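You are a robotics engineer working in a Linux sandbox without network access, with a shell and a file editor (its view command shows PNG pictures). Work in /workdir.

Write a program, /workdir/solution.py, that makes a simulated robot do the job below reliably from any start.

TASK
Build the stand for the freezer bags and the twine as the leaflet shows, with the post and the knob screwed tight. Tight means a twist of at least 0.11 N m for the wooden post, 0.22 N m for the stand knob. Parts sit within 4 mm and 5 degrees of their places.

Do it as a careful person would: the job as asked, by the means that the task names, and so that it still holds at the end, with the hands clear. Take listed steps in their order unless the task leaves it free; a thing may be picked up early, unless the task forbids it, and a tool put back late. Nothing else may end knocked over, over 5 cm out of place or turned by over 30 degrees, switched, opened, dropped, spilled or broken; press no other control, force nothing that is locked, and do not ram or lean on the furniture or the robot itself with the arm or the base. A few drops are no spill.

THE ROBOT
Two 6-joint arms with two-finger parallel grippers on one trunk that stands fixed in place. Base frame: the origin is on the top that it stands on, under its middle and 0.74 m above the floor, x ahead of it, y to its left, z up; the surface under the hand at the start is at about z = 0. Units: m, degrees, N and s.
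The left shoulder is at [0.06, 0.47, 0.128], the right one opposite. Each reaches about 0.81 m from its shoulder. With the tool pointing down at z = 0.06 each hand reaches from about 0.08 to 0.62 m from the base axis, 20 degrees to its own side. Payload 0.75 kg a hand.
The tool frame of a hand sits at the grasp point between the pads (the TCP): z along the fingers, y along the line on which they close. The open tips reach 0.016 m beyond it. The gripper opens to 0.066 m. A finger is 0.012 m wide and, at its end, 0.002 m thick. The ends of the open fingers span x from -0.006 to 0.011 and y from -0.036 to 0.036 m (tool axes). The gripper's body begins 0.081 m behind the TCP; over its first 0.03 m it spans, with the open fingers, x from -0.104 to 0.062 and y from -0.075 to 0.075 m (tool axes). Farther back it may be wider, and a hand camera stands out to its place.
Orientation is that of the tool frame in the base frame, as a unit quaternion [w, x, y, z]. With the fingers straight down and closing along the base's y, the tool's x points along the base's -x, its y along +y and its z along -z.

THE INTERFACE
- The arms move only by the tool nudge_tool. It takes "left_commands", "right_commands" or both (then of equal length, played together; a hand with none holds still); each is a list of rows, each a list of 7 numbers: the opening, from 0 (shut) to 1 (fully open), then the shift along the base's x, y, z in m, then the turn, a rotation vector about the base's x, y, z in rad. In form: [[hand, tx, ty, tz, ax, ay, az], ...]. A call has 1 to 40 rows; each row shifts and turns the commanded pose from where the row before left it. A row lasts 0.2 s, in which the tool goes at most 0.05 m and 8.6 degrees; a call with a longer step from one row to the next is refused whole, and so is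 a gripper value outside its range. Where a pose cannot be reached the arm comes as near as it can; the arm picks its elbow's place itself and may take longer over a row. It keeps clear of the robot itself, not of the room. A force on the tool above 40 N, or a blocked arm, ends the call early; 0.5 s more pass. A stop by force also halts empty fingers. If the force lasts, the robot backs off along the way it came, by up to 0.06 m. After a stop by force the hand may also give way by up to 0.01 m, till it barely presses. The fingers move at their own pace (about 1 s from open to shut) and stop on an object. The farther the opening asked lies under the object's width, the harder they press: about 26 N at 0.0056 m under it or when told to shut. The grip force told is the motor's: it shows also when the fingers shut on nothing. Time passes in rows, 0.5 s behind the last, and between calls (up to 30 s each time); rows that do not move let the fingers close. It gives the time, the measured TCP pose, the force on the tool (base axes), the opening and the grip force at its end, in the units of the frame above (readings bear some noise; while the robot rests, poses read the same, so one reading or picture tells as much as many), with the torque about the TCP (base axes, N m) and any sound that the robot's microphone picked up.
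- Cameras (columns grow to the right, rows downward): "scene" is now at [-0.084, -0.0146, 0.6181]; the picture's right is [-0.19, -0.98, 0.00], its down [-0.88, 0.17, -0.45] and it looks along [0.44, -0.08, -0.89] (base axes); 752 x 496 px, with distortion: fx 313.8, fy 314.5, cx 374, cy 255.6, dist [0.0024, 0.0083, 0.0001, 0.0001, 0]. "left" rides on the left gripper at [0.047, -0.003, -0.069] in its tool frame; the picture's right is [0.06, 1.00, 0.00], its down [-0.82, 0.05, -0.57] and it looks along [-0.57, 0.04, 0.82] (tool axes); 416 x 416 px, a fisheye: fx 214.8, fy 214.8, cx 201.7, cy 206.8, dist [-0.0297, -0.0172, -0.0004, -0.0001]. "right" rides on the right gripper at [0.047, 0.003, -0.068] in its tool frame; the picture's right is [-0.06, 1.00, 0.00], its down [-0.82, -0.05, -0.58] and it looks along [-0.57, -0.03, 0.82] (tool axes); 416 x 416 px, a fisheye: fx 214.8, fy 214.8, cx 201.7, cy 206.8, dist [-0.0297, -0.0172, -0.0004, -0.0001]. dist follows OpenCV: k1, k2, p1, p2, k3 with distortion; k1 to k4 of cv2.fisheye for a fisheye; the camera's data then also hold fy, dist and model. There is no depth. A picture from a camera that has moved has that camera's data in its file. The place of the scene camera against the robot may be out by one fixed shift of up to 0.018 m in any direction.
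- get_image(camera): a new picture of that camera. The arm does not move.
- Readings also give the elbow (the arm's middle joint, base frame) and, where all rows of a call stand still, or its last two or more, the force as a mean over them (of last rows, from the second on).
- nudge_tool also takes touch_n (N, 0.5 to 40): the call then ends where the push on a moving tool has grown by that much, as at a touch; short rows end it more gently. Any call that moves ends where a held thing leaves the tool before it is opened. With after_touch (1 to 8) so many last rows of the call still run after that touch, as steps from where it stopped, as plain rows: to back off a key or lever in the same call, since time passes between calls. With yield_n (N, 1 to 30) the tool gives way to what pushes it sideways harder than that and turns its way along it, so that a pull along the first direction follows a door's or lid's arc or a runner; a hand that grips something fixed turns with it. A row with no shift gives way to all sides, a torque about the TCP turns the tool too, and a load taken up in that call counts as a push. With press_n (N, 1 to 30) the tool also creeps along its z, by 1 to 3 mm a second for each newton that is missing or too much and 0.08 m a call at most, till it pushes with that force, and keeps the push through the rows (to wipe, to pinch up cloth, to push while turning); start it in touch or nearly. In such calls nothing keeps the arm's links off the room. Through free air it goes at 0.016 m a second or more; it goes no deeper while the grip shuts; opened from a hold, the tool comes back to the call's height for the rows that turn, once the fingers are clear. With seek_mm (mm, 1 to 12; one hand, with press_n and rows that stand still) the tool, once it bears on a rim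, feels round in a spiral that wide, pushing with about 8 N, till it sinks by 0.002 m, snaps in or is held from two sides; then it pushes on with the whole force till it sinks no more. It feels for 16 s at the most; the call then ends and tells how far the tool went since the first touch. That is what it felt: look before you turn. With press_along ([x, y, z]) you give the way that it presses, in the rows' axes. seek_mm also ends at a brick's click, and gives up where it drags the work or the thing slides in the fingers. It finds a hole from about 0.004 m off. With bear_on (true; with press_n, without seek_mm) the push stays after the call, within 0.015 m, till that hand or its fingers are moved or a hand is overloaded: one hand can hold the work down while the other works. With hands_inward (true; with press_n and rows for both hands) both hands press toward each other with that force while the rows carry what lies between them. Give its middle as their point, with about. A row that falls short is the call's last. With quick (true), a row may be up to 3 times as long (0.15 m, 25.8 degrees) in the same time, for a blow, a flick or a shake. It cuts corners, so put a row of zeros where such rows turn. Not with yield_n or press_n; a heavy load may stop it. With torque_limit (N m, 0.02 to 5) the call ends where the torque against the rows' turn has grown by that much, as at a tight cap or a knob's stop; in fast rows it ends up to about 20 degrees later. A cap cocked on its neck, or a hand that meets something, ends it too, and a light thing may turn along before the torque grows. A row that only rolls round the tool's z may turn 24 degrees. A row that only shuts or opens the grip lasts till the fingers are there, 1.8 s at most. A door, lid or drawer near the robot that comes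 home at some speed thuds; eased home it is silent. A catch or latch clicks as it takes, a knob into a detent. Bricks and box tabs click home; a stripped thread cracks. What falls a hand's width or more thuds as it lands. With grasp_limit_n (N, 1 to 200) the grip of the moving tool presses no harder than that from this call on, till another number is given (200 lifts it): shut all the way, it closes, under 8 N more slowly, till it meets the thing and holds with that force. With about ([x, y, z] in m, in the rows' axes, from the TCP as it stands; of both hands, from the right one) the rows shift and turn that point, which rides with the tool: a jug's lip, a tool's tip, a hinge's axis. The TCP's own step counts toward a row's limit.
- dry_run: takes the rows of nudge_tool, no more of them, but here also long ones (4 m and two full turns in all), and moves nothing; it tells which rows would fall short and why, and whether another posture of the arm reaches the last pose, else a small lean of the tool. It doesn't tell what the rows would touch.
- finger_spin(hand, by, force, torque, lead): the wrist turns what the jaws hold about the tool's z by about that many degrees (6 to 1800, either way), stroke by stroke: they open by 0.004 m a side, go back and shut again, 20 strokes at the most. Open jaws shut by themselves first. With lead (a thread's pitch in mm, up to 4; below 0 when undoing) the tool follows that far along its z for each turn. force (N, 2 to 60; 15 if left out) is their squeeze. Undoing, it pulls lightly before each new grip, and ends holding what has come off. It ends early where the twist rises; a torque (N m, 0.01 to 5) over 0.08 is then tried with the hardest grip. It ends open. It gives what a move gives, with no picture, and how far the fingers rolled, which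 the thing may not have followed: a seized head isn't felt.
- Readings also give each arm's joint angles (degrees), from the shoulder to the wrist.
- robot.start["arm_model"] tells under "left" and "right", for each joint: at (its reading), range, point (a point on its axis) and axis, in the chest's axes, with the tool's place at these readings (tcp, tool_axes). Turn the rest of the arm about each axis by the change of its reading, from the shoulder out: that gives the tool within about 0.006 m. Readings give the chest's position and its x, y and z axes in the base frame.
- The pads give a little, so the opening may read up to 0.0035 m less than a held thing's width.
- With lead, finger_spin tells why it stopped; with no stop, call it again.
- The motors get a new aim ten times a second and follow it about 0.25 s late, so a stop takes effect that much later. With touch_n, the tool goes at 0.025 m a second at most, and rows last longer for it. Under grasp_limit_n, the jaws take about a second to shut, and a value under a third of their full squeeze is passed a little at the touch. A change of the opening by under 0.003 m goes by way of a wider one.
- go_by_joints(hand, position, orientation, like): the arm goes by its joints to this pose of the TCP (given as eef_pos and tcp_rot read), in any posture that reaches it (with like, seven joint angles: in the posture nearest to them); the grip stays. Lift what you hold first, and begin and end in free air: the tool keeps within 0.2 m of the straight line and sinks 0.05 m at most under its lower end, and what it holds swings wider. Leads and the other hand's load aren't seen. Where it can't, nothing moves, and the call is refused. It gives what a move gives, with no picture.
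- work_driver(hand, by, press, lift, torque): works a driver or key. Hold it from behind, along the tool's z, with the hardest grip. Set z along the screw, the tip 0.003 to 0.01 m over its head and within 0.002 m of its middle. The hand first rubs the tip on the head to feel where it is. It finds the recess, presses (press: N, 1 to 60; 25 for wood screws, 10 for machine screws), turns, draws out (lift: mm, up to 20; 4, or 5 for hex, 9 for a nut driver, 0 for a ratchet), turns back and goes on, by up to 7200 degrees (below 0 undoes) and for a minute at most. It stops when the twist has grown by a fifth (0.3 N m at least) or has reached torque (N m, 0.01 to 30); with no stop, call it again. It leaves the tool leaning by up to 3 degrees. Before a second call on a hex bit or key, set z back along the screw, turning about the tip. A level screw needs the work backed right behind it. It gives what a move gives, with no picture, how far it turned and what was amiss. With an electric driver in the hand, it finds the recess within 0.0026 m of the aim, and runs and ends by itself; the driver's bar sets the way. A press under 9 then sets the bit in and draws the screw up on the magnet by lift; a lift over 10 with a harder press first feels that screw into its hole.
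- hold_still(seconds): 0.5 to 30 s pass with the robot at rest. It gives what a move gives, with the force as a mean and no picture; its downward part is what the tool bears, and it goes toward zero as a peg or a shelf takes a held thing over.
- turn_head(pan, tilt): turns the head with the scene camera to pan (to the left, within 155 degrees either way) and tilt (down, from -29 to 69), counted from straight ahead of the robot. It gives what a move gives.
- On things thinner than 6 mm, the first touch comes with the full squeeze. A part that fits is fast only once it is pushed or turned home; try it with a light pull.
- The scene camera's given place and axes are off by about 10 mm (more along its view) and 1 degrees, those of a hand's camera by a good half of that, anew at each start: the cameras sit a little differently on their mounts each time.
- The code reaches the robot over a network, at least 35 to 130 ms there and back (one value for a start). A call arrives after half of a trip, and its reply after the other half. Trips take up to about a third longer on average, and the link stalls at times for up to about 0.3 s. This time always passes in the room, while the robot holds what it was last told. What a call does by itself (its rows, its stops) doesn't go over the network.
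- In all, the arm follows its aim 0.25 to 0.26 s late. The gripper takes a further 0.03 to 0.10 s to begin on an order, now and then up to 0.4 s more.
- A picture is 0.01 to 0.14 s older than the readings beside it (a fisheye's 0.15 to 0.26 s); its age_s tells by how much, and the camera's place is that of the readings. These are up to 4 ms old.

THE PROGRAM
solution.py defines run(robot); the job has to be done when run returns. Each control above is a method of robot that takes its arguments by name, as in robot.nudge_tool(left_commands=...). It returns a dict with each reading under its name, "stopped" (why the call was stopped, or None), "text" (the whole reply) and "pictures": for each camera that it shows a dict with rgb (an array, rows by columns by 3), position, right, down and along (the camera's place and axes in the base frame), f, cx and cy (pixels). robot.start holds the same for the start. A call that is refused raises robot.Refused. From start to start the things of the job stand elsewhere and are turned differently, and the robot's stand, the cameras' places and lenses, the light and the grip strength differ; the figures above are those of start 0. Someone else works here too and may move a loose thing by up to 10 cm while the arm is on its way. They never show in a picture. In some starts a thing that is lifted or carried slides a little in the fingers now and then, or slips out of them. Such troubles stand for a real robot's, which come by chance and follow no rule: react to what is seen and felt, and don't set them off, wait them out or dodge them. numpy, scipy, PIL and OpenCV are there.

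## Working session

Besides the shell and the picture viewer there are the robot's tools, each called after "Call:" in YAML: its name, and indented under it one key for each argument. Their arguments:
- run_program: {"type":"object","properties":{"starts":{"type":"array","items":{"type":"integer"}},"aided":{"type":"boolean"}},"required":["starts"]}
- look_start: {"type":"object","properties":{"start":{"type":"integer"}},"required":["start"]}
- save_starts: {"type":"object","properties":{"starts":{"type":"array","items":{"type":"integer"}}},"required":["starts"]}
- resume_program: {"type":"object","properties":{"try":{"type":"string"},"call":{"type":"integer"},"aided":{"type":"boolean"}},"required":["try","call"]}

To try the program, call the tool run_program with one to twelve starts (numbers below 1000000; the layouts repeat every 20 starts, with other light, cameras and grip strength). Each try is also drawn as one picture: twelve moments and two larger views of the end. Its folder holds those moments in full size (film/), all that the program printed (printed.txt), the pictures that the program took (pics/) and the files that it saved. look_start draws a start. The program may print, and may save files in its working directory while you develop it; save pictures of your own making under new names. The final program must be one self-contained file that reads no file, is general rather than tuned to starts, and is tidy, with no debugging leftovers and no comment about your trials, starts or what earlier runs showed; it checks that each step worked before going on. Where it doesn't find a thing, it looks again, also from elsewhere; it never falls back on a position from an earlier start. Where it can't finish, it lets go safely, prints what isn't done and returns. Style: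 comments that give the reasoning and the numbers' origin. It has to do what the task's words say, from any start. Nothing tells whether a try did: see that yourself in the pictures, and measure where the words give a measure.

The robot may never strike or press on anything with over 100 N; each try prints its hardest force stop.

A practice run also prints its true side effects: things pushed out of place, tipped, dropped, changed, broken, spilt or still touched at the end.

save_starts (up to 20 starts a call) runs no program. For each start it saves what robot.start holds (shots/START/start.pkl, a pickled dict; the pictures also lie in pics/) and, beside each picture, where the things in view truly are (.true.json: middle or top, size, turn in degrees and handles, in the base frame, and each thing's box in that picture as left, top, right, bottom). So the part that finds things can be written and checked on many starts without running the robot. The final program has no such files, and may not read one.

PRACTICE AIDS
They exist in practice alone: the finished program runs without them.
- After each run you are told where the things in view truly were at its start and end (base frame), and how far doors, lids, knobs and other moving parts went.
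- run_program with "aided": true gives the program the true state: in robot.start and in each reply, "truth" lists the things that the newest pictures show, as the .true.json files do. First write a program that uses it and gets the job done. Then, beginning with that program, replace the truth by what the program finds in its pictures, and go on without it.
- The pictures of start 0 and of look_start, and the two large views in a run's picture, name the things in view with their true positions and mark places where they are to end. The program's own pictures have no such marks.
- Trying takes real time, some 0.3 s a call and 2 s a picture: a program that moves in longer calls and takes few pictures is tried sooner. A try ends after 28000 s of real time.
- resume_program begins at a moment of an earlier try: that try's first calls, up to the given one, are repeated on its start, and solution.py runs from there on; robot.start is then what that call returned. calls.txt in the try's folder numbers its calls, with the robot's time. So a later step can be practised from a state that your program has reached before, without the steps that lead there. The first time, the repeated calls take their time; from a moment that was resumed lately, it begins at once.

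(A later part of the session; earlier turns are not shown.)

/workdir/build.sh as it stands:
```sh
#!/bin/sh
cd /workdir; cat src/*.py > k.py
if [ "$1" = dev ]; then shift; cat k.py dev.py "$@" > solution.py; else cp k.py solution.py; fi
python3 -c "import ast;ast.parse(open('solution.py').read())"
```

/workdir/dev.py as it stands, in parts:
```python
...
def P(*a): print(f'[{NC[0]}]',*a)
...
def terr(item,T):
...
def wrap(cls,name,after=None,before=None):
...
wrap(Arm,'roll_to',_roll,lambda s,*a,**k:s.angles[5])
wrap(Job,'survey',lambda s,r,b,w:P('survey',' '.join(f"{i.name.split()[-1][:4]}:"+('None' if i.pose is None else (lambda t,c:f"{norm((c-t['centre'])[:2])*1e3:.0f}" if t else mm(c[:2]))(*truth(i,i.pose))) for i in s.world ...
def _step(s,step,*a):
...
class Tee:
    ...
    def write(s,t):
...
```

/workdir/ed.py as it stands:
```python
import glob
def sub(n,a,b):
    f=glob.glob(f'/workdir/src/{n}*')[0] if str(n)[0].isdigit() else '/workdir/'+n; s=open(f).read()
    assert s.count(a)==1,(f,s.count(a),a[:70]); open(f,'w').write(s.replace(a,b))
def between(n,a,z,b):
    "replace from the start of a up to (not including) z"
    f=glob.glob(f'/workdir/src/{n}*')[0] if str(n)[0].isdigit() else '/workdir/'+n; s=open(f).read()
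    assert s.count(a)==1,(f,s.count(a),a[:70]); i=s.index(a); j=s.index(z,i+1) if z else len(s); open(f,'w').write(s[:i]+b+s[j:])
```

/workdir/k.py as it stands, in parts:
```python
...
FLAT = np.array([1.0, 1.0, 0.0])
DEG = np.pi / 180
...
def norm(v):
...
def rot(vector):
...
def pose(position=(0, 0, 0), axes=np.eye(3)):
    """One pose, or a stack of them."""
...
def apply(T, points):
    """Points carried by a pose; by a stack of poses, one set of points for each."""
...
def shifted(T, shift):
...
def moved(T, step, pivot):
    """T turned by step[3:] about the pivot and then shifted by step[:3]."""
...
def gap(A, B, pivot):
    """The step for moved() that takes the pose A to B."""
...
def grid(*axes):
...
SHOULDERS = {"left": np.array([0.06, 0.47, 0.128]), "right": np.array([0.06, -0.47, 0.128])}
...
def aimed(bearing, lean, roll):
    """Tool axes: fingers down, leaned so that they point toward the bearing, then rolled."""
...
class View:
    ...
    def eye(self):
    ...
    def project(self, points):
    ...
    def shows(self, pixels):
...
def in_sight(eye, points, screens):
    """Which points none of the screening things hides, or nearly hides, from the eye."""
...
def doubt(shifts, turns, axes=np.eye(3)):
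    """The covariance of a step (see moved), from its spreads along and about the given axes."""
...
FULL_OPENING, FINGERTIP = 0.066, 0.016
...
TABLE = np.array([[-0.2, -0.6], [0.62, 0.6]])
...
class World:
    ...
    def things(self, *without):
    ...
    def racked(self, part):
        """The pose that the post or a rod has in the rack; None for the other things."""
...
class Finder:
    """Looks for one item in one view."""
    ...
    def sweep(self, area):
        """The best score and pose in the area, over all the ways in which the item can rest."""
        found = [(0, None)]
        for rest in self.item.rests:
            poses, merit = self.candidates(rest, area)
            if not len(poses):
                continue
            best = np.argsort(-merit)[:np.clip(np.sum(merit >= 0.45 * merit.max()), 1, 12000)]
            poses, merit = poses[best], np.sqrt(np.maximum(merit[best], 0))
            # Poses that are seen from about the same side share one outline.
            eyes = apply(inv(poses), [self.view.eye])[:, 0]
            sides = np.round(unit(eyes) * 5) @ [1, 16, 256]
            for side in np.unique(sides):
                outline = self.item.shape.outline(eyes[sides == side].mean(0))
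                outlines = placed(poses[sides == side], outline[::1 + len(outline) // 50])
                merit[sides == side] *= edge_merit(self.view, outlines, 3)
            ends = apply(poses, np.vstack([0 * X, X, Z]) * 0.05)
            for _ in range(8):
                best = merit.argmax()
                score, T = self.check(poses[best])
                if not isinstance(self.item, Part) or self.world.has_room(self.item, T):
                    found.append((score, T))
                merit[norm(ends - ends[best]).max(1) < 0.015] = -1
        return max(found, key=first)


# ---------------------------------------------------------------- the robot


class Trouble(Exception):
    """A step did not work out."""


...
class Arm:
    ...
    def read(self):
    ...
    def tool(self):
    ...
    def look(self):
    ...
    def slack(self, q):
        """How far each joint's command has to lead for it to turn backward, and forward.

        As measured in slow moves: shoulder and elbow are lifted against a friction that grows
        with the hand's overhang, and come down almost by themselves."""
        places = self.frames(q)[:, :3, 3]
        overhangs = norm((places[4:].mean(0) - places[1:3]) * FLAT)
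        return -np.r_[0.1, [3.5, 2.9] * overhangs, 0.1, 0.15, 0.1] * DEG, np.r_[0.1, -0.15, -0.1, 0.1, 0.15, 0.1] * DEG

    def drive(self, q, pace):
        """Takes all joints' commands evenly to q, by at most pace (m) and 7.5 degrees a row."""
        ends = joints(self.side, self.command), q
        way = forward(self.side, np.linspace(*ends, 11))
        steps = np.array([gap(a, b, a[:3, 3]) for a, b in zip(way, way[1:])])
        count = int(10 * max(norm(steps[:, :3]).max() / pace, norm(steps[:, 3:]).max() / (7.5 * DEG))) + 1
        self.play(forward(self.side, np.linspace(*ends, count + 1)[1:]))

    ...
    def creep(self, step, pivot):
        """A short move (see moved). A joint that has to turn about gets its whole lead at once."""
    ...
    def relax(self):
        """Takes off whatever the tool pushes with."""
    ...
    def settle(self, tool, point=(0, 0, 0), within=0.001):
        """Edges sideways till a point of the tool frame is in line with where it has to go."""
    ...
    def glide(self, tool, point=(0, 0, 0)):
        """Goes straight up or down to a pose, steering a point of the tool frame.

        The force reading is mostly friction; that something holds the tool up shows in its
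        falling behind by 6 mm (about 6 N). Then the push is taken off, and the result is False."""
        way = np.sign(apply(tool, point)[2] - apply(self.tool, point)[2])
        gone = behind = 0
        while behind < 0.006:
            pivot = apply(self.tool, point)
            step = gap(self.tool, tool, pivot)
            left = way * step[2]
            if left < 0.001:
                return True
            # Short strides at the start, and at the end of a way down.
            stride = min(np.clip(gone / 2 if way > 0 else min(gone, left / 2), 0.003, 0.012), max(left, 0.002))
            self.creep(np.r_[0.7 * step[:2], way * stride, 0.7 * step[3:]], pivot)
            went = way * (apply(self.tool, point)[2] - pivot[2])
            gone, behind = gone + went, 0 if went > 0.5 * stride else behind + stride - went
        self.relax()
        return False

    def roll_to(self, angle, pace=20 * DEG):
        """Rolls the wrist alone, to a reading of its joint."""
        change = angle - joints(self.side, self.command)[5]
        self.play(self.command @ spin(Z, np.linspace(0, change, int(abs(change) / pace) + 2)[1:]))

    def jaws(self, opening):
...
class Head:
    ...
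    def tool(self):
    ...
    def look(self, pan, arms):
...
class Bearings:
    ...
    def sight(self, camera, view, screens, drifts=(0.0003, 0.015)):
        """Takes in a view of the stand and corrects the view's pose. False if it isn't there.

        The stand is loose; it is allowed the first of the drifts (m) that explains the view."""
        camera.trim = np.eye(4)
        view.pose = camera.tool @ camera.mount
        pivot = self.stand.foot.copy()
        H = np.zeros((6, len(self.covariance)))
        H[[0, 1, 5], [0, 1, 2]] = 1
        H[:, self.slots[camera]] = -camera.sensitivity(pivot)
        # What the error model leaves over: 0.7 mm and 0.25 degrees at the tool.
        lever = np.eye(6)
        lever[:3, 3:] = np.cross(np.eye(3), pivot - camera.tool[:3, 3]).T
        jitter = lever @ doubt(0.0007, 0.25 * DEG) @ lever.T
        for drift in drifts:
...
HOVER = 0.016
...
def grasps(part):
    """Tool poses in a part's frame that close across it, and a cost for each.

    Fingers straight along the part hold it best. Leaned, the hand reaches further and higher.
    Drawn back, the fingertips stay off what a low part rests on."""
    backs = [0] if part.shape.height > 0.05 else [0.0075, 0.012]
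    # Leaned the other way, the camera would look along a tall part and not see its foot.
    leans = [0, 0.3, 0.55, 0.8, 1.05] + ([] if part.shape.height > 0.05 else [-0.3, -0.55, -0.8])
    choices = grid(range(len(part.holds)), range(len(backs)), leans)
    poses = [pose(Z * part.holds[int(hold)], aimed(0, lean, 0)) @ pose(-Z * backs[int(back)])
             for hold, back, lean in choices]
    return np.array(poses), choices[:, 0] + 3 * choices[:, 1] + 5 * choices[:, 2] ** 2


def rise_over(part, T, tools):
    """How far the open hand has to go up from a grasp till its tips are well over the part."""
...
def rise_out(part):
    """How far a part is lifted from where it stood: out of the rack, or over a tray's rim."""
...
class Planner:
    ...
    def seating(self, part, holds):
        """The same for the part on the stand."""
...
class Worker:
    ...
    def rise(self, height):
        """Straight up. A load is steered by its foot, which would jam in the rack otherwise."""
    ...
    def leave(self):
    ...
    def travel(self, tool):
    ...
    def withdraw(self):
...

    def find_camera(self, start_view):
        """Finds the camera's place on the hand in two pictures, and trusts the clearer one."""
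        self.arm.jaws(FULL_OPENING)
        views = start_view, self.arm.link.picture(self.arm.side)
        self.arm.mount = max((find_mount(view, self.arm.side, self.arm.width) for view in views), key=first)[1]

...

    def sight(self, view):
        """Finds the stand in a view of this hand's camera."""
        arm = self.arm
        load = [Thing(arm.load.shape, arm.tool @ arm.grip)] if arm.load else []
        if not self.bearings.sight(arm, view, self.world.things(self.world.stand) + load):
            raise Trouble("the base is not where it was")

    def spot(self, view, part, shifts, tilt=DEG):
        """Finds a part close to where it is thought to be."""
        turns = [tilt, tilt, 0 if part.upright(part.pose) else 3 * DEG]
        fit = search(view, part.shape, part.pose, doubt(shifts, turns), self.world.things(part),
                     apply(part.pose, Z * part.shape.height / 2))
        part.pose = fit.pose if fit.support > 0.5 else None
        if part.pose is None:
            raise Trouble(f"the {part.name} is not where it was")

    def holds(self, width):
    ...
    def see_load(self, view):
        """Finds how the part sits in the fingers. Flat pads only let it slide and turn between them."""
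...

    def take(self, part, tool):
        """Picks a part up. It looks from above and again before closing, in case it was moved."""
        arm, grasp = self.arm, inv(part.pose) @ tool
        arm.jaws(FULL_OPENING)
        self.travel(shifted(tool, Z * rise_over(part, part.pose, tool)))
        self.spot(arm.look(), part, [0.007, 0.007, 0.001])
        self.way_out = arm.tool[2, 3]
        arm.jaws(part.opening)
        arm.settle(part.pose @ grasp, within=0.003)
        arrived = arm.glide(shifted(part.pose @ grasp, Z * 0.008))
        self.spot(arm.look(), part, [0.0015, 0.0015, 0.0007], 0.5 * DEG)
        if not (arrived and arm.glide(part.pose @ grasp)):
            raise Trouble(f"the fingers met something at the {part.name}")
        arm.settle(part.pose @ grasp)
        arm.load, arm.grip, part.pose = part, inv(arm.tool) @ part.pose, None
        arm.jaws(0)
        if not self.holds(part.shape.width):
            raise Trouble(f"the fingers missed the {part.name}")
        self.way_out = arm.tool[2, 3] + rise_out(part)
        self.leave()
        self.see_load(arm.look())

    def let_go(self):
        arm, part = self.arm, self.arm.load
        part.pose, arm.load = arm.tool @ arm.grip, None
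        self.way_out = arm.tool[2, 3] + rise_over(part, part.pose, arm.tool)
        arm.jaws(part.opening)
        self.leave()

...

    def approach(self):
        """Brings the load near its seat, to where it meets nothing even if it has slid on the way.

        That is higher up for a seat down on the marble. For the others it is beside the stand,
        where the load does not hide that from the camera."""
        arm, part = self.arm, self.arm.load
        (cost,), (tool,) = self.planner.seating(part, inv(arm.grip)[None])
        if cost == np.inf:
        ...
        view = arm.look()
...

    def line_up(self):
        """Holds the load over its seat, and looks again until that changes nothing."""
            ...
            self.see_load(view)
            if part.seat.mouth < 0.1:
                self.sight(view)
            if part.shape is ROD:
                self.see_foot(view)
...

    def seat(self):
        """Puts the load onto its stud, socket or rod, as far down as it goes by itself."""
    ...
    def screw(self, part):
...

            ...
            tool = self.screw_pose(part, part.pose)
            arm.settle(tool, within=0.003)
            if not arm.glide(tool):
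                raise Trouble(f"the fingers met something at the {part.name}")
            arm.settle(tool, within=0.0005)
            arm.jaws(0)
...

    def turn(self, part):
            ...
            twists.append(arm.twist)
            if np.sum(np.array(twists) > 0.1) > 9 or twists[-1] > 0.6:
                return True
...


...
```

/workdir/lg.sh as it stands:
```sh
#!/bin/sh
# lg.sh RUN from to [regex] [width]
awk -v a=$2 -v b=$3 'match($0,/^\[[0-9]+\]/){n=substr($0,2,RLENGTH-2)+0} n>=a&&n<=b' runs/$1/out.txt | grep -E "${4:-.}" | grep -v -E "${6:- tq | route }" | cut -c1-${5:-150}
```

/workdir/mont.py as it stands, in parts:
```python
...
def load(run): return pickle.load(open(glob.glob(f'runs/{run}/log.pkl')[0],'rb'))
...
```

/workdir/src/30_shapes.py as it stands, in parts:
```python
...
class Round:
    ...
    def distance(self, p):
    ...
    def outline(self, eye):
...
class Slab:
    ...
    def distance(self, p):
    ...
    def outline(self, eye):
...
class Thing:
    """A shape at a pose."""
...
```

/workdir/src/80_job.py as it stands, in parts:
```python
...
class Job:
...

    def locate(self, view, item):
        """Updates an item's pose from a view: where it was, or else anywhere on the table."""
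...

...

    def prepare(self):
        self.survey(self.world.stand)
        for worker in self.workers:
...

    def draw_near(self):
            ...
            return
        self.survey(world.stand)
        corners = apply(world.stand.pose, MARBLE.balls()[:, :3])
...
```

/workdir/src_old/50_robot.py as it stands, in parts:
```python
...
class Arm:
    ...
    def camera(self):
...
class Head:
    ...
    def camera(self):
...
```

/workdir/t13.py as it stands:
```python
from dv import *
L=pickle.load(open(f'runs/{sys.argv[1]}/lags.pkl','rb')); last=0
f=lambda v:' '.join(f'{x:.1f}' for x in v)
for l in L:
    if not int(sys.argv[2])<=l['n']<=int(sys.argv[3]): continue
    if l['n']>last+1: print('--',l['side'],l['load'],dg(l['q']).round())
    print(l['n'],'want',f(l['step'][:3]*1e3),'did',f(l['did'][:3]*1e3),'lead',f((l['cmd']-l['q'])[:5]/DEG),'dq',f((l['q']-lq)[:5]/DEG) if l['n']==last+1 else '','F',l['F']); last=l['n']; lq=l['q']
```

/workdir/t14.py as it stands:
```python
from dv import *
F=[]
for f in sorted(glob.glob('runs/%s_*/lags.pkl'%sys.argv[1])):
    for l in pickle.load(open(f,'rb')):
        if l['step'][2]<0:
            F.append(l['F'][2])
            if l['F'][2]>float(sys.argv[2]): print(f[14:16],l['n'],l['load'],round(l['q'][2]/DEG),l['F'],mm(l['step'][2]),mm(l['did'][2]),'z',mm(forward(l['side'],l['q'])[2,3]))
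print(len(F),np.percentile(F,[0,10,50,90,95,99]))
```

```bash
cd /workdir && cat > tq.sh <<'EOF'
for f in runs/$1_*/out.txt; do echo "$f" | cut -c10-16 | tr '\n' ' '; grep -E ' tq | turn |== tight' $f | awk '/tight/{printf "\n  %s:",$4} / tq /{gsub(/[<>]/,"",$5); if($3>0.06) printf " %d/%.0f",$3*100,$5*10; else printf "."} / turn /{printf " |"}'; echo; done
EOF
sh tq.sh 024; sh tq.sh 026; python3 - <<'EOF'
from dv import *
for r in ('026_start0','026_start2','026_start3','026_start7'):
    L=load(r); print(r,[l['r'][l['cam']+'_gripper_force'] for l in L if l['cam']!='scene' and l['r'][l['cam']+'_gripper_force']>5][::4])
print([k for k in L[-1]['r']])
EOF
```

```text
start0/ 
  post: | | | | 7/3. 7/4 14/6 18/11 24/14 | 12/10 18/11 29/18 19/15 11/11 25/21 17/12 20/14 27/20 18/9 |
start1/ 
  post: | | | |...... 15/10 | 20/12 20/17 18/13 21/18 26/21 17/12 29/16 25/20 13/12 29/22 |
start2/ 
  post: | | | |... 8/7 19/12 11/10 12/12 | 18/17 20/17 10/15 11/9 23/19. 14/13 17/16 13/12 16/10 9/7 28/19 |
start3/ 
  post: | | | |... 11/9 17/14 24/18 20/17 28/22 | 22/17 20/17 35/26 26/18 25/15 32/22 23/18 25/20 28/23 17/15 |
start6/ 
  post: | | | |... 8/6 14/10 17/12 20/13 30/19 28/18 | 14/8 31/23 22/14 17/9 30/20 24/12 22/13 37/24 22/14 25/14 |
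start7/ 
  post: | | | |... 7/6 18/10 22/18 | 21/14 24/17 28/19 36/26 25/18 33/22 39/28 24/19 39/27 36/23 |
start0/ 
  post: | | | | 6/4.. 7/5 18/12 22/15 | 14/10 24/10 27/17 19/10 15/10 28/16 18/9 17/9 28/17 16/9 |
start2/ 
  post: | | | |..... 9/6 12/9 | 9/8 16/12 15/12 22/11. 13/9 16/12 18/11. 11/11 10/8 23/14 10/8 |
start3/ 
  post: | | | |.... 7/4 9/7 16/11 | 17/14 14/10 23/13 32/23 23/18 15/13 28/23 24/20 12/13 36/22 |
start7/ 
  post: | | | |... 10/8 16/17 18/17 | 23/21 37/32 30/25 25/20 41/30 29/21 29/24 40/32 26/22 30/27 |
026_start0 [26.4, 26.2, 25.7, 26.0, 25.9, 26.2, 26.2]
026_start2 [19.8, 20.2, 19.9, 20.1, 20.0, 20.1]
026_start3 [29.8, 30.1, 29.9, 29.8, 29.4]
026_start7 [33.4, 33.1, 33.5, 32.9, 31.1, 32.9, 33.1]
['stopped', 't', 'left_eef_pos', 'left_tcp_rot', 'left_force', 'left_mean force', 'left_wrist_torque', 'left_grip_width', 'left_gripper_force', 'left_joint angles', 'left_elbow', 'right_eef_pos', 'right_tcp_rot', 'right_force', 'right_mean force', 'right_wrist_torque', 'right_grip_width', 'right_gripper_force', 'right_joint angles', 'right_elbow', 'chest position', 'chest axes', 'head pan, tilt']
```

```bash
cd /workdir
cat > e1.py <<'EOF'
from ed import *
between(50,'        return -np.r_[0.1, [3.5','\n\n    def drive','''        return (-np.r_[0.1, [3.6, 2.9] * overhangs, 0.1, 0.15, 0.1] * DEG,
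                np.r_[0.1, -0.7 * overhangs, 0.1, 0.15, 0.1] * DEG)''')
between(50,'        The force reading is mostly friction; that something holds','    def roll_to','''        Friction shows as up to 5 N on the way down, so 8 N mean that something bears the tool.
        Then, or if the tool does not follow, the push is taken off and the result is False."""
        way = np.sign(apply(tool, point)[2] - apply(self.tool, point)[2])
        gone = behind = borne = 0
        while behind < 0.015 and borne < 8:
            pivot = apply(self.tool, point)
            step = gap(self.tool, tool, pivot)
            left = way * step[2]
            if left < 0.001:
                return True
            # Short strides at the start, and at the end of a way down.
            stride = min(np.clip(gone / 2 if way > 0 else min(gone, left / 2), 0.003, 0.012), max(left, 0.002))
            self.creep(np.r_[0.7 * step[:2], way * stride, 0.7 * step[3:]], pivot)
            went = way * (apply(self.tool, point)[2] - pivot[2])
            gone, behind = gone + went, 0 if went > 0.5 * stride else behind + min(stride - went, stride)
            borne = self.link.reading[self.side + "_force"][2] if way < 0 else 0
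        self.relax()
        return False

''')
sub(50,'''        camera.trim = np.eye(4)
        view.pose = camera.tool @ camera.mount
        pivot''','''        trim, camera.trim = camera.trim, np.eye(4)
        view.pose = camera.tool @ camera.mount
        pivot''')
sub(50,'''        else:
            return False
        gain''','''        else:
            camera.trim = trim
            view.pose = camera.tool @ camera.mount
            return False
        gain''')
sub(60,'[0.0075, 0.012]','[0.009, 0.012]')
between(70,'    def sight(self, view):','    def spot(','''    def sight(self, view, needed=True):
        """Finds the stand in a view of this hand's camera."""
        arm = self.arm
        load = [Thing(arm.load.shape, arm.tool @ arm.grip)] if arm.load else []
        if not self.bearings.sight(arm, view, self.world.things(self.world.stand) + load) and needed:
            raise Trouble("the base is not where it was")

''')
between(70,'    def take(','    def let_go','''    def reach(self, tool, part):
        """Lowers the open hand round a part. If the fingertips touch down a little early, they back off."""
        arm = self.arm
        arm.settle(tool, within=0.003)
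        if not arm.glide(tool):
            if (arm.tool - tool)[2, 3] > 0.004:
                raise Trouble(f"the fingers met something at the {part.name}")
            self.rise(0.002)

    def take(self, part, tool):
        """Picks a part up. It looks from above and again before closing, in case it was moved."""
        arm, grasp = self.arm, inv(part.pose) @ tool
        arm.jaws(FULL_OPENING)
        self.travel(shifted(tool, Z * rise_over(part, part.pose, tool)))
        self.spot(arm.look(), part, [0.008, 0.008, 0.002])
        self.way_out = arm.tool[2, 3]
        arm.jaws(part.opening)
        self.reach(shifted(part.pose @ grasp, Z * 0.008), part)
        self.spot(arm.look(), part, [0.0015, 0.0015, 0.001], 0.5 * DEG)
        self.reach(part.pose @ grasp, part)
        arm.settle(part.pose @ grasp)
        arm.load, arm.grip, part.pose = part, inv(arm.tool) @ part.pose, None
        arm.jaws(0)
        if not self.holds(part.shape.width):
            raise Trouble(f"the fingers missed the {part.name}")
        self.way_out = arm.tool[2, 3] + rise_out(part)
        self.leave()

''')
between(70,'    def approach(self):','    def line_up','''    def showing(self, view, tool):
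        """How much of the stand's outline would show from a tool pose, past the load and the fingers in view."""
        arm, stand = self.arm, self.world.stand
        view.pose = tool @ arm.mount
        points = apply(stand.pose, stand.shape.outline(apply(inv(stand.pose), view.eye))[:, 0])
        screens = [Thing(arm.load.shape, tool @ arm.grip), *self.world.things(stand)]
        return np.sum(in_sight(view.eye, points[view.shows(view.project(points))], screens))

    def approach(self):
        """Brings the load near its seat, to where the stand shows well and a slide on the way does no harm."""
        arm, part = self.arm, self.arm.load
        view = arm.look()
        self.see_load(view)
        (cost,), (tool,) = self.planner.seating(part, inv(arm.grip)[None])
        if cost == np.inf:
            raise Trouble(f"the {part.name} can't be seated as it is held")
        asides, balls = grid(*[np.linspace(-0.09, 0.09, 5)] * 2, [0, 0.025]), part.shape.balls()
        tools = shifted(tool, asides + Z * (part.seat.entry + HOVER))
        room = self.world.distance(apply(shifted(tools, -0.025 * Z) @ arm.grip, balls[:, :3])) - balls[:, 3]
        costs = self.planner.costs(tools, 0.01, arm.width) + 30 * norm(asides) + 20 * (room.min(1) < 0.005)
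        for k in np.flatnonzero(costs < np.inf):
            costs[k] += 600 / (self.showing(view, tools[k]) + 1)
        self.travel(tools[costs.argmin()])
        view = arm.look()
        self.see_load(view)
        self.sight(view)

''')
sub(70,'''            if part.seat.mouth < 0.1:
                self.sight(view)
''','''            self.sight(view, needed=part.seat.mouth < 0.1)
''')
sub(70,'''            arm.settle(tool, within=0.003)
            if not arm.glide(tool):
                raise Trouble(f"the fingers met something at the {part.name}")
            arm.settle(tool, within=0.0005)''','''            self.reach(tool, part)
            arm.settle(tool, within=0.0005)''')
sub(70,"> 0.1) > 9 or twists[-1] > 0.6","> 0.1) > 9 or twists[-1] > 2.3 * seat.torque")
between(80,'    def locate(','    def prepare','''    def views(self):
        """Further views of the table: with the head turned, and then with each hand."""
        for pan in (-55, 55, -115, 115):
            yield self.head.look(pan, self.arms)
        for inward in (55, 15, 95):
            for worker in self.workers:
                yield worker.look_out(inward * DEG)

    def find_stand(self, view):
        world, stand = self.world, self.world.stand
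        if stand.pose is not None and self.bearings.sight(self.head, view, world.things(stand)):
            return
        score, T = Finder(view, stand, world).find()
        if score < 0.35:
            raise Trouble("the base is nowhere to be seen")
        stand.pose = T
        self.bearings.sight(self.head, view, world.things(stand), [0.03])

    def survey(self, wanted=None):
        """Looks over the table with both hands out of the way, and further if the wanted part is in doubt."""
        world, held = self.world, [arm.load for arm in self.arms]
        for worker in self.workers:
            worker.withdraw()
        view = self.head.look(0, self.arms)
        self.find_stand(view)
        for item in world.items[1:]:
            if item in world.rods:
                item.pose = None if item in held else world.racked(item)
            elif item not in held:
                best, views = Finder(view, item, world).find(), self.views()
                while item is wanted and best[0] < 0.6 and (other := next(views, None)):
                    best = max(best, Finder(other, item, world).find(), key=first)
                if best[0] > (0.35 if item.pose is None else 0.6):
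                    item.pose = best[1]
        if wanted and wanted.pose is None and wanted not in held:
            raise Trouble(f"the {wanted.name} is nowhere to be seen")

''')
s=open('src/80_job.py').read().replace('self.survey(self.world.stand)','self.survey()').replace('self.survey(world.stand)','self.survey()'); open('src/80_job.py','w').write(s)
sub(70,'    def find_camera(','''    def look_out(self, inward):
        """A view from high over the table, with the arm turned inward by an angle."""
        shoulder = SHOULDERS[self.arm.side]
        bearing = -np.sign(shoulder[1]) * inward
        self.arm.jaws(FULL_OPENING)
        self.travel(pose(shoulder * FLAT + rot(Z * bearing) @ [0.34, 0, 0.27], aimed(bearing, -0.2, 0)))
        view = self.arm.look()
        self.withdraw()
        return view

    def find_camera(''')
sub(40,'''        return max(found, key=first)
''','''        return max(found, key=first)

    def find(self):
        """The score and the pose: where the item was, or else anywhere on the table."""
        guesses = [T for T in (self.item.pose, self.world.racked(self.item)) if T is not None]
        best = max([(0, None), *map(self.check, guesses)], key=first)
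        elsewhere = self.sweep(TABLE) if best[0] < 0.6 else best
        return elsewhere if elsewhere[0] > best[0] + 0.15 else best
''')
sub('dev.py',"wrap(Job,'survey',lambda s,r,b,w:","wrap(Finder,'find',lambda s,r,b:r[0]<.6 and P('  find',s.item.name,round(r[0],2),terr(s.item,r[1]),f'{time.process_time()-b:.1f}s'),lambda s:time.process_time())\nwrap(Job,'survey',lambda s,r,b,w=None:")
EOF
python3 e1.py && ./build.sh dev
```

```text
(no output)
```

Call:
run_program:
  starts: [0,2,3,7]
  aided: true

```text
start 0: the program ran to its end; ended at 989 s after 858 calls; force stops 0; side effects: none; picture: runs/027_start0/film.png
truly, at the start (base frame, m): marble base middle [0.208, -0.012, 0.02], turned -177.0 degrees; pointed rod middle [0.341, 0.272, 0.093], turned -80.0 degrees; pointed rod middle [0.351, 0.219, 0.093], turned -80.0 degrees; freezer bag roll middle [0.209, -0.163, 0.065], turned -21.0 degrees; twine spool middle [0.383, -0.13, 0.05], turned -17.0 degrees; wooden yoke middle [0.273, -0.363, 0.021], turned -96.0 degrees; wooden post middle [0.362, 0.16, 0.085], turned 100.0 degrees; stand knob middle [0.438, -0.03, 0.012], turned 102.0 degrees; post tray middle [0.312, 0.208, 0.017], turned -80.0 degrees; bag stand leaflet middle [0.591, -0.084, 0.133], turned -91.0 degrees; refill tray middle [0.322, -0.368, 0.01], turned -96.0 degrees
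truly, at the end (base frame, m): marble base middle [0.208, -0.014, 0.02], turned -179.0 degrees; pointed rod middle [0.272, -0.013, 0.095], turned -140.0 degrees; pointed rod middle [0.144, -0.015, 0.095], turned -123.0 degrees; freezer bag roll middle [0.143, -0.012, 0.091], turned -50.0 degrees; twine spool middle [0.269, -0.011, 0.076], turned 15.0 degrees; wooden yoke middle [0.209, -0.014, 0.171], turned -179.0 degrees; wooden post middle [0.208, -0.014, 0.107], turned 88.0 degrees; stand knob middle [0.208, -0.014, 0.188], turned 92.0 degrees; post tray middle [0.312, 0.208, 0.017], turned -80.0 degrees; bag stand leaflet middle [0.591, -0.084, 0.133], turned -91.0 degrees; refill tray middle [0.322, -0.368, 0.01], turned -96.0 degrees
[810] Trying again, since the right arm stopped: stopped in row 1 (right hand): the held thing left the tool; the commanded pose is now the measured one
[836] Trying again, since the fingers missed the knob
[858] Given up, since the fingers missed the knob

start 2: the program ran to its end; ended at 888 s after 764 calls; force stops 0; side effects: none; picture: runs/027_start2/film.png
truly, at the start (base frame, m): marble base middle [0.189, -0.057, 0.02], turned 39.0 degrees; pointed rod middle [0.461, 0.344, 0.093], turned -99.0 degrees; pointed rod middle [0.453, 0.29, 0.093], turned -99.0 degrees; freezer bag roll middle [0.509, -0.337, 0.065], turned -100.0 degrees; twine spool middle [0.457, -0.165, 0.05], turned -24.0 degrees; wooden yoke middle [0.305, -0.295, 0.021], turned -90.0 degrees; wooden post middle [0.443, 0.231, 0.085], turned 81.0 degrees; stand knob middle [0.477, 0.087, 0.012], turned -170.0 degrees; refill tray middle [0.355, -0.295, 0.01], turned -90.0 degrees; post tray middle [0.413, 0.293,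 0.017], turned -99.0 degrees; bag stand leaflet middle [0.644, 0.006, 0.133], turned -88.0 degrees
truly, at the end (base frame, m): marble base middle [0.191, -0.059, 0.02], turned 38.0 degrees; pointed rod middle [0.242, -0.02, 0.095], turned -149.0 degrees; pointed rod middle [0.14, -0.098, 0.095], turned -152.0 degrees; freezer bag roll middle [0.244, -0.019, 0.091], turned -62.0 degrees; twine spool middle [0.143, -0.095, 0.076], turned 14.0 degrees; wooden yoke middle [0.191, -0.06, 0.171], turned -142.0 degrees; wooden post middle [0.191, -0.059, 0.107], turned -85.0 degrees; stand knob middle [0.186, -0.052, 0.196], turned 161.0 degrees; refill tray middle [0.355, -0.295, 0.01], turned -90.0 degrees; post tray middle [0.413, 0.293, 0.017], turned -99.0 degrees; blue dish cloth middle [0.29, -0.748, 0.019], its own corners [[0.385, -0.808, 0.004], [0.338, -0.716, 0.002], [0.253, -0.657, 0.001], [0.249, -0.858, 0.002]], 26% lying open
[713] Trying again, since the knob is not where it was
[761] Trying again, since no hand can bring the knob to its seat
[764] Given up, since no hand can bring the knob to its seat

start 3: the program ran to its end; ended at 993 s after 800 calls; force stops 0; side effects: none; picture: runs/027_start3/film.png
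truly, at the start (base frame, m): marble base middle [0.267, 0.013, 0.02], turned -67.0 degrees; pointed rod middle [0.338, 0.4, 0.093], turned -76.0 degrees; pointed rod middle [0.352, 0.347, 0.093], turned -76.0 degrees; freezer bag roll middle [0.418, -0.075, 0.065], turned -156.0 degrees; twine spool middle [0.109, -0.29, 0.05], turned -11.0 degrees; wooden yoke middle [0.284, -0.284, 0.021], turned -93.0 degrees; wooden post middle [0.366, 0.289, 0.085], turned 104.0 degrees; stand knob middle [0.425, 0.104, 0.012], turned 61.0 degrees; post tray middle [0.314, 0.334, 0.017], turned -76.0 degrees; bag stand leaflet middle [0.575, 0.018, 0.133], turned -89.0 degrees; refill tray middle [0.334, -0.286, 0.01], turned -93.0 degrees
truly, at the end (base frame, m): marble base middle [0.24, 0.017, 0.02], turned -85.0 degrees; pointed rod middle [0.235, 0.081, 0.095], turned -144.0 degrees; pointed rod middle [0.246, -0.046, 0.095], turned -176.0 degrees; freezer bag roll middle [0.233, 0.079, 0.091], turned -175.0 degrees; twine spool middle [0.248, -0.046, 0.076], turned -158.0 degrees; wooden yoke middle [0.24, 0.017, 0.171], turned 95.0 degrees; wooden post middle [0.24, 0.017, 0.107], turned -41.0 degrees; stand knob middle [0.24, 0.017, 0.188], turned -56.0 degrees; post tray middle [0.314, 0.334, 0.017], turned -76.0 degrees; refill tray middle [0.334, -0.286, 0.01], turned -93.0 degrees; blue dish cloth middle [0.24, -0.698, 0.019], its own corners [[0.335, -0.759, 0.004], [0.288, -0.667, 0.002], [0.203, -0.607, 0.001], [0.198, -0.808, 0.002]], 26% lying open
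[800] The stand is built.

start 7: the program ran to its end; ended at 426 s after 367 calls; force stops 0; side effects: bs rod1 is still touched; picture: runs/027_start7/film.png
truly, at the start (base frame, m): marble base middle [0.277, 0.049, 0.02], turned -174.0 degrees; pointed rod middle [0.295, 0.313, 0.093], turned -90.0 degrees; pointed rod middle [0.295, 0.259, 0.093], turned -90.0 degrees; freezer bag roll middle [0.234, -0.074, 0.065], turned 22.0 degrees; twine spool middle [0.392, -0.375, 0.05], turned 43.0 degrees; wooden yoke middle [0.198, -0.273, 0.021], turned -91.0 degrees; wooden post middle [0.295, 0.199, 0.085], turned 90.0 degrees; stand knob middle [0.389, 0.364, 0.012], turned -20.0 degrees; post tray middle [0.255, 0.255, 0.017], turned -90.0 degrees; bag stand leaflet middle [0.531, -0.101, 0.133], turned -89.0 degrees; refill tray middle [0.248, -0.273, 0.01], turned -91.0 degrees
truly, at the end (base frame, m): marble base middle [0.276, 0.053, 0.02], turned -177.0 degrees; pointed rod middle [0.294, 0.313, 0.093], turned -90.0 degrees; pointed rod middle [0.208, 0.057, 0.134], turned -59.0 degrees; freezer bag roll middle [0.234, -0.074, 0.065], turned 22.0 degrees; twine spool middle [0.392, -0.375, 0.05], turned 43.0 degrees; wooden yoke middle [0.198, -0.273, 0.021], turned -91.0 degrees; wooden post middle [0.276, 0.053, 0.107], turned 76.0 degrees; stand knob middle [0.389, 0.364, 0.012], turned -20.0 degrees; post tray middle [0.254, 0.255, 0.017], turned -90.0 degrees; refill tray middle [0.248, -0.273, 0.01], turned -91.0 degrees; bag stand leaflet middle [0.531, -0.101, 0.133], turned -89.0 degrees; blue dish cloth middle [0.19, -0.748, 0.019], its own corners [[0.285, -0.809, 0.004], [0.238, -0.716, 0.002], [0.153, -0.657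, 0.001], [0.149, -0.858, 0.002]], 26% lying open
[268] Trying again, since the fingers missed the rod
[304] Trying again, since the rod is not where it was
[367] Given up, since the rod does not show in the fingers
```

```bash
cd /workdir && sh tq.sh 027; grep SLIDE runs/027_*/out.txt | cut -c10-100; ./lg.sh 027_start0 790 837 'turn|insp|tq|glide|Try' 110 route; echo; ./lg.sh 027_start2 700 761 'find|surv|spot|load|glide|insp|sight' 130
```

```text
start0/ 
  post: | | | |... 7/8 6/12 17/11 | 21/18 21/16 10/10 23/17 21/15 13/9 26/19 |
  knob: | | | | | | | 10/6. 10/6 |
start2/ 
  post: | | | |...... 6/3 |..... 8/8 18/13 20/14 26/17 |
start3/ 
  post: | | | |..... 8/5 9/9 | 16/13 19/16 22/14 27/18 |
  knob: | | | | | | | 43/30 20/15 26/21 28/24 50/35 63/42 |
start7/ 
  post: | | | |.. 7/11 6/9. 11/11 | 10/17 15/19 21/21 25/27 |
start0/out.txt:[591]  SLIDE yoke (-9.0 -7.7 -1.2) tilt 0 1 w 0.0353 rows 3
start2/out.txt:[616]  SLIDE yoke (-6.7 0.7 0.3) tilt 0 0 w 0.0354 rows 3
start3/out.txt:[267]  SLIDE rod (1.1 5.8 -1.3) tilt 0 0 w 0.0089 rows 3
[798]  inspect knob (-0.4 0.5 -0.2)
[807]   tq 0.108 lag <0.6> <101.8> [-179.0, 88.0, 92.0]
[808]   tq 0.018 lag <-0.1> <110.6> [-179.0, 88.0, 92.0]
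[809]   tq 0.1 lag <0.6> <117.9> [-179.0, 88.0, 92.0]
[810]   FAILED turn 0.93:44/0.68:30
Trying again, since the right arm stopped: stopped in row 1 (right hand): the held thing left the tool; the co
[820]  inspect knob (-0.6 0.3 -0.4)
Trying again, since the fingers missed the knob

[700]   glide True 3/3/0.4 3/4/0.5 3/4/0.9 2/2/0.6 F 2.2
[701]   glide True 3/5/0.3 F -2.0
[703]  load 0.74:15/0.82:16 w 0.0338 slid (-0.1 -0.1 0.2) <0.0 0.1 0.0> err(-6.3 -1.5 -3.7) tilt1 z0.188
[713]  sight left True 0.96:51 moved (0.0 -0.0) err(-7.0 1.6 0.0) tilt0 z0.0 trim (0.2 0.0 0.6) <-0.1 -0.1 0.0>
[713]   FAILED spot 0.96:51/0.17:8
[713]   FAILED inspect 0.96:51/0.17:8
[717]  sight head True 0.76:50 moved (0.0 0.1) err(-7.0 1.7 0.0) tilt0 z0.0 trim (0.1 0.0 0.0) <0.0 -0.0 0.1>
[717]   find refill tray 0.54 err(-12.3 4.7 10.0) tilt0 z0.0 0.8s
[717]   find knob 0.6 err(238.0 394.8 -180.0) tilt33 z0.172 0.2s
[720]   find knob 0.37 err(-96.4 7.1 -184.0) tilt33 z0.172 0.1s
[723]   find knob 0.54 err(244.6 392.3 -180.0) tilt33 z0.172 0.2s
[726]   find knob 0.5 err(-269.5 -247.0 -184.0) tilt33 z0.172 0.1s
[729]   find knob 0 None 0.2s
[735]   find knob 0.54 err(-239.8 -25.4 -184.0) tilt33 z0.172 0.2s
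[741]   find knob 0.54 err(-251.9 133.4 -184.0) tilt33 z0.172 0.3s
[746]   find knob 0.38 err(97.4 67.4 -184.0) tilt33 z0.172 0.2s
[751]   find knob 0.3  0.2s
[756]   find knob 0 None 0.2s
[761]   find knob 0.33 err(-173.7 118.4 -184.0) tilt33 z0.172 0.2s
[761] survey base:7 tray:14 tray:14 knob:461
```

```bash
cd /workdir && ./lg.sh 027_start2 655 699 'find|spot|load|sight' 130; ./lg.sh 027_start0 780 812 'turn|spot' 130 route;  python3 show.py 027_start2 1.3 4 crop=70,40,340,330 684 699 703 713 027_start0 700 798 820 027_start3 798
```

```text
[657]  spot knob 0.93:41 moved (4.0 -3.7 -1.8) <-0.4 -0.0> err(-7.5 -1.3 -1.8) tilt0 z0.0
[668]  spot knob 0.89:39 moved (0.8 -0.5 -0.4) <-0.4 0.1> err(-6.7 -1.8 -2.2) tilt0 z0.0
[683]  load 1.00:20/1.00:20 w 0.0338 slid (-0.4 -0.8 0.4) <0.5 0.1 -0.1> err(-6.1 -1.3 -2.0) tilt0 z0.041
[687]  load 1.00:20/1.00:20 w 0.0338 slid (-0.2 -0.1 0.4) <-0.1 -0.0 0.0> err(-6.7 -1.2 -3.1) tilt0 z0.204
[687]  sight left True 0.94:138 moved (0.0 0.8) err(-7.2 1.8 0.0) tilt0 z0.0 trim (-0.8 0.1 0.7) <0.0 -0.2 0.0>
[696]  load 1.00:20/1.00:20 w 0.0338 slid (-0.2 0.0 0.2) <0.0 0.2 -0.0> err(-6.1 -2.6 -3.0) tilt1 z0.207
[696]  sight left True 0.95:57 moved (0.2 -0.1) err(-7.0 1.7 0.0) tilt0 z0.0 trim (0.3 -0.1 0.6) <-0.2 -0.0 0.0>
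[785]  spot knob 0.65:28 moved (-0.4 -0.2 -1.8) <0.0 0.0> err(-3.5 4.4 -1.8) tilt0 z0.178
[789]  turn False (0.2 -0.9 199.0) F [1.8, 6.9, 0.2]
[798]  spot knob 0.68:30 moved (-0.4 0.5 -1.2) <0.0 -0.0> err(-3.5 5.0 -1.2) tilt0 z0.177
[810]   FAILED turn 0.93:44/0.68:30
```

View /workdir/v/a.png

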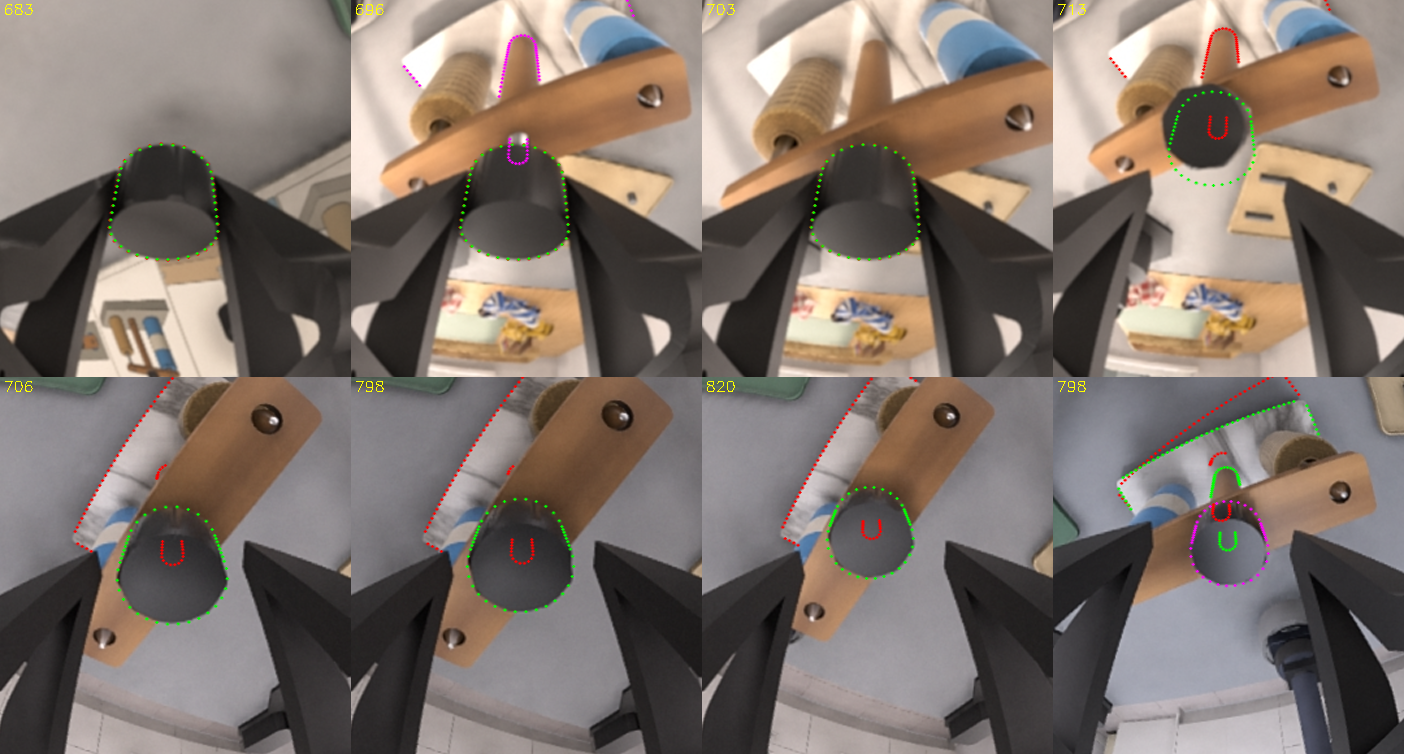

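```bash
cd /workdir && python3 - <<'EOF'
from dv import *
for l in load('027_start0'):
    n=int(l['tag'][1:])
    if 195<n<225 or n>690: print(n,l['cam'],[(t['name'][-4:],t['yaw'],t['foot_top_z'][0]) for t in l['truth'] if t['name'] in('wooden post','stand knob','marble base')])
EOF
python3 t13.py 027_start0 799 836 | cut -c1-60,100-160 | tail -22; sed -n '805,810p;835,836p' runs/027_start0/calls.txt | cut -c1-200; grep -h KEY runs/027*/out.txt | cut -c1-150 | head
```

```text
218 right [('base', -179.0, 0.0), ('post', 99.0, 0.026), ('knob', 102.0, 0.0)]
706 right [('base', -179.0, 0.0), ('post', 88.0, 0.026), ('knob', -170.0, 0.183)]
721 right [('base', -179.0, 0.0), ('post', 88.0, 0.026), ('knob', -98.0, 0.182)]
737 right [('base', -179.0, 0.0), ('post', 88.0, 0.026), ('knob', -26.0, 0.181)]
753 right [('base', -179.0, 0.0), ('post', 88.0, 0.026), ('knob', 48.0, 0.18)]
768 right [('base', -179.0, 0.0), ('post', 88.0, 0.026), ('knob', 120.0, 0.179)]
785 right [('base', -179.0, 0.0), ('post', 88.0, 0.026), ('knob', -165.0, 0.178)]
798 right [('base', -179.0, 0.0), ('post', 88.0, 0.026), ('knob', -93.0, 0.177)]
820 right [('base', -179.0, 0.0), ('post', 88.0, 0.026), ('knob', 92.0, 0.176)]
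841 right [('base', -179.0, 0.0), ('post', 88.0, 0.026), ('knob', 92.0, 0.176)]
804 want -0.1 -0.4 0.0 did -0.3 -0.5 -0.2 lead 0.2 -0.4 -0.92.6, -5.4, -1.7]
-- right None [ 76.  26.  58.  -2.  96. 126.]
812 want -0.0 0.0 3.0 did -1.7 0.1 8.2 lead -0.1 0.1 -0.1 0.
813 want 1.2 -0.1 4.1 did 1.9 -1.0 9.5 lead 0.0 0.3 -0.2 -0.7, -6.7, -3.9]
814 want -0.2 0.6 8.9 did 0.1 -0.2 12.3 lead 0.1 0.6 -0.7 -0.0, -8.5, -4.9]
815 want -0.2 0.8 8.3 did 0.2 1.4 9.5 lead 0.1 0.3 -0.2 0.2 -9.1, -4.3]
-- right None [  73.   28.   50.   -4.  104. -143.]
821 want -0.3 0.4 -3.0 did 0.2 0.8 -1.2 lead -0.5 -2.0 2.9 1
822 want -0.4 -0.2 -3.0 did -0.7 0.2 -7.3 lead -0.5 -2.3 2.53.1, 9.6, 3.6]
823 want 0.1 -0.3 -8.5 did 0.1 -0.7 -9.0 lead -0.5 -2.0 1.9 .8, 9.8, 4.1]
824 want 0.0 0.2 -11.0 did 0.1 -0.0 -11.3 lead -0.2 -2.1 2.12.4, 10.6, 2.8]
825 want -0.0 0.2 -5.4 did -0.1 0.3 -4.5 lead -0.4 -2.2 2.3 .3, 10.2, 2.4]
826 want 0.1 -0.0 -3.1 did -1.5 -0.1 -3.6 lead -0.6 -1.9 1.73.4, 10.5, 2.6]
827 want 1.1 0.0 -2.6 did 1.5 -1.0 -3.6 lead -0.5 -0.2 1.2 1.1, -4.5, -1.0]
828 want 0.1 0.8 0.0 did 0.3 -0.0 8.1 lead -0.2 -0.4 1.1 0.7 -8.9, -3.6]
829 want -0.2 0.9 -0.0 did -1.5 0.5 0.7 lead -0.4 -1.9 1.5 0 3.2, -1.8]
830 want 1.0 0.5 -0.0 did 1.7 1.1 0.1 lead -0.4 -1.9 1.5 1.1 6.6, 0.9]
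831 want -0.3 -0.4 -0.0 did -1.2 -1.3 8.7 lead -0.4 -0.3 0.7-3.1, -7.1, -4.3]
832 want 0.6 0.6 -0.0 did 3.4 -1.4 9.0 lead -0.4 -0.6 1.4 0.4, -9.0, -3.5]
833 want -2.1 1.7 -0.0 did -0.4 7.5 10.2 lead -0.1 -0.8 1.9 3, -9.8, -5.0]
834 want -1.8 -4.3 -0.0 did -3.5 -5.2 9.3 lead -0.2 -0.5 1.32.1, -8.5, -4.3]
835 want 1.0 -0.1 -0.0 did -0.5 -0.5 10.0 lead -0.4 -0.8 1.92.2, -9.2, -5.3]
805 924.4 s nudge_tool
806 930.3 s nudge_tool
807 931.5 s nudge_tool
808 932.8 s nudge_tool
809 934.1 s nudge_tool
810 935.6 s nudge_tool
835 966.0 s nudge_tool
836 967.7 s nudge_tool
```

```bash
cd /workdir && ./lg.sh 027_start7 245 367 'spot|load|foot|glide|FAIL' 125; python3 show.py 027_start7 1.2 6 crop=120,0,300,416 263 292 304 332 358 367
```

```text
[250]  spot rod 0.56:30 moved (-1.9 -7.7 0.4) <-0.5 -0.3> err(0.8 -12.2 -0.1) tilt0 z0.004
[264]  spot rod 0.55:30 moved (1.6 1.0 -0.6) <-0.5 -0.3> err(3.4 -11.1 -0.7) tilt1 z0.004
[290]  spot rod 0.60:32 moved (3.4 -7.2 0.1) <-2.6 -1.1> err(9.9 -15.3 -0.4) tilt4 z0.004
[304]   FAILED spot 0.60:32/0.38:20
[323]  spot rod 0.64:36 moved (1.4 0.2 -0.6) <-1.4 -0.6> err(8.0 -7.9 -1.1) tilt4 z0.004
[338]  spot rod 0.58:29 moved (0.5 2.7 -1.8) <-1.3 -0.3> err(8.4 -5.2 -2.9) tilt4 z0.004
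[351]   glide True 3/3/0.8 3/2/0.7 3/3/0.8 4/5/0.8 6/7/1.0 10/9/0.7 12/13/0.6 12/12/0.5 6/8/0.6 F -3.5
[353]  load 0.66:10/0.66:10 w 0.009 slid (0.1 0.1 0.1) <-0.0 -0.0 0.0> err(7.2 -5.0 -3.5) tilt3 z0.066
[357]  load 0.55:8/0.56:8 w 0.009 slid (0.1 -0.3 0.5) <-0.0 -0.0 0.0> err(10.2 -3.2 -4.0) tilt2 z0.07
[365]   glide True 3/4/1.0 4/5/1.3 8/6/1.4 5/5/1.7 3/3/1.0 F 2.6
[367]   FAILED see_load 0.35:5/0.36:5
```

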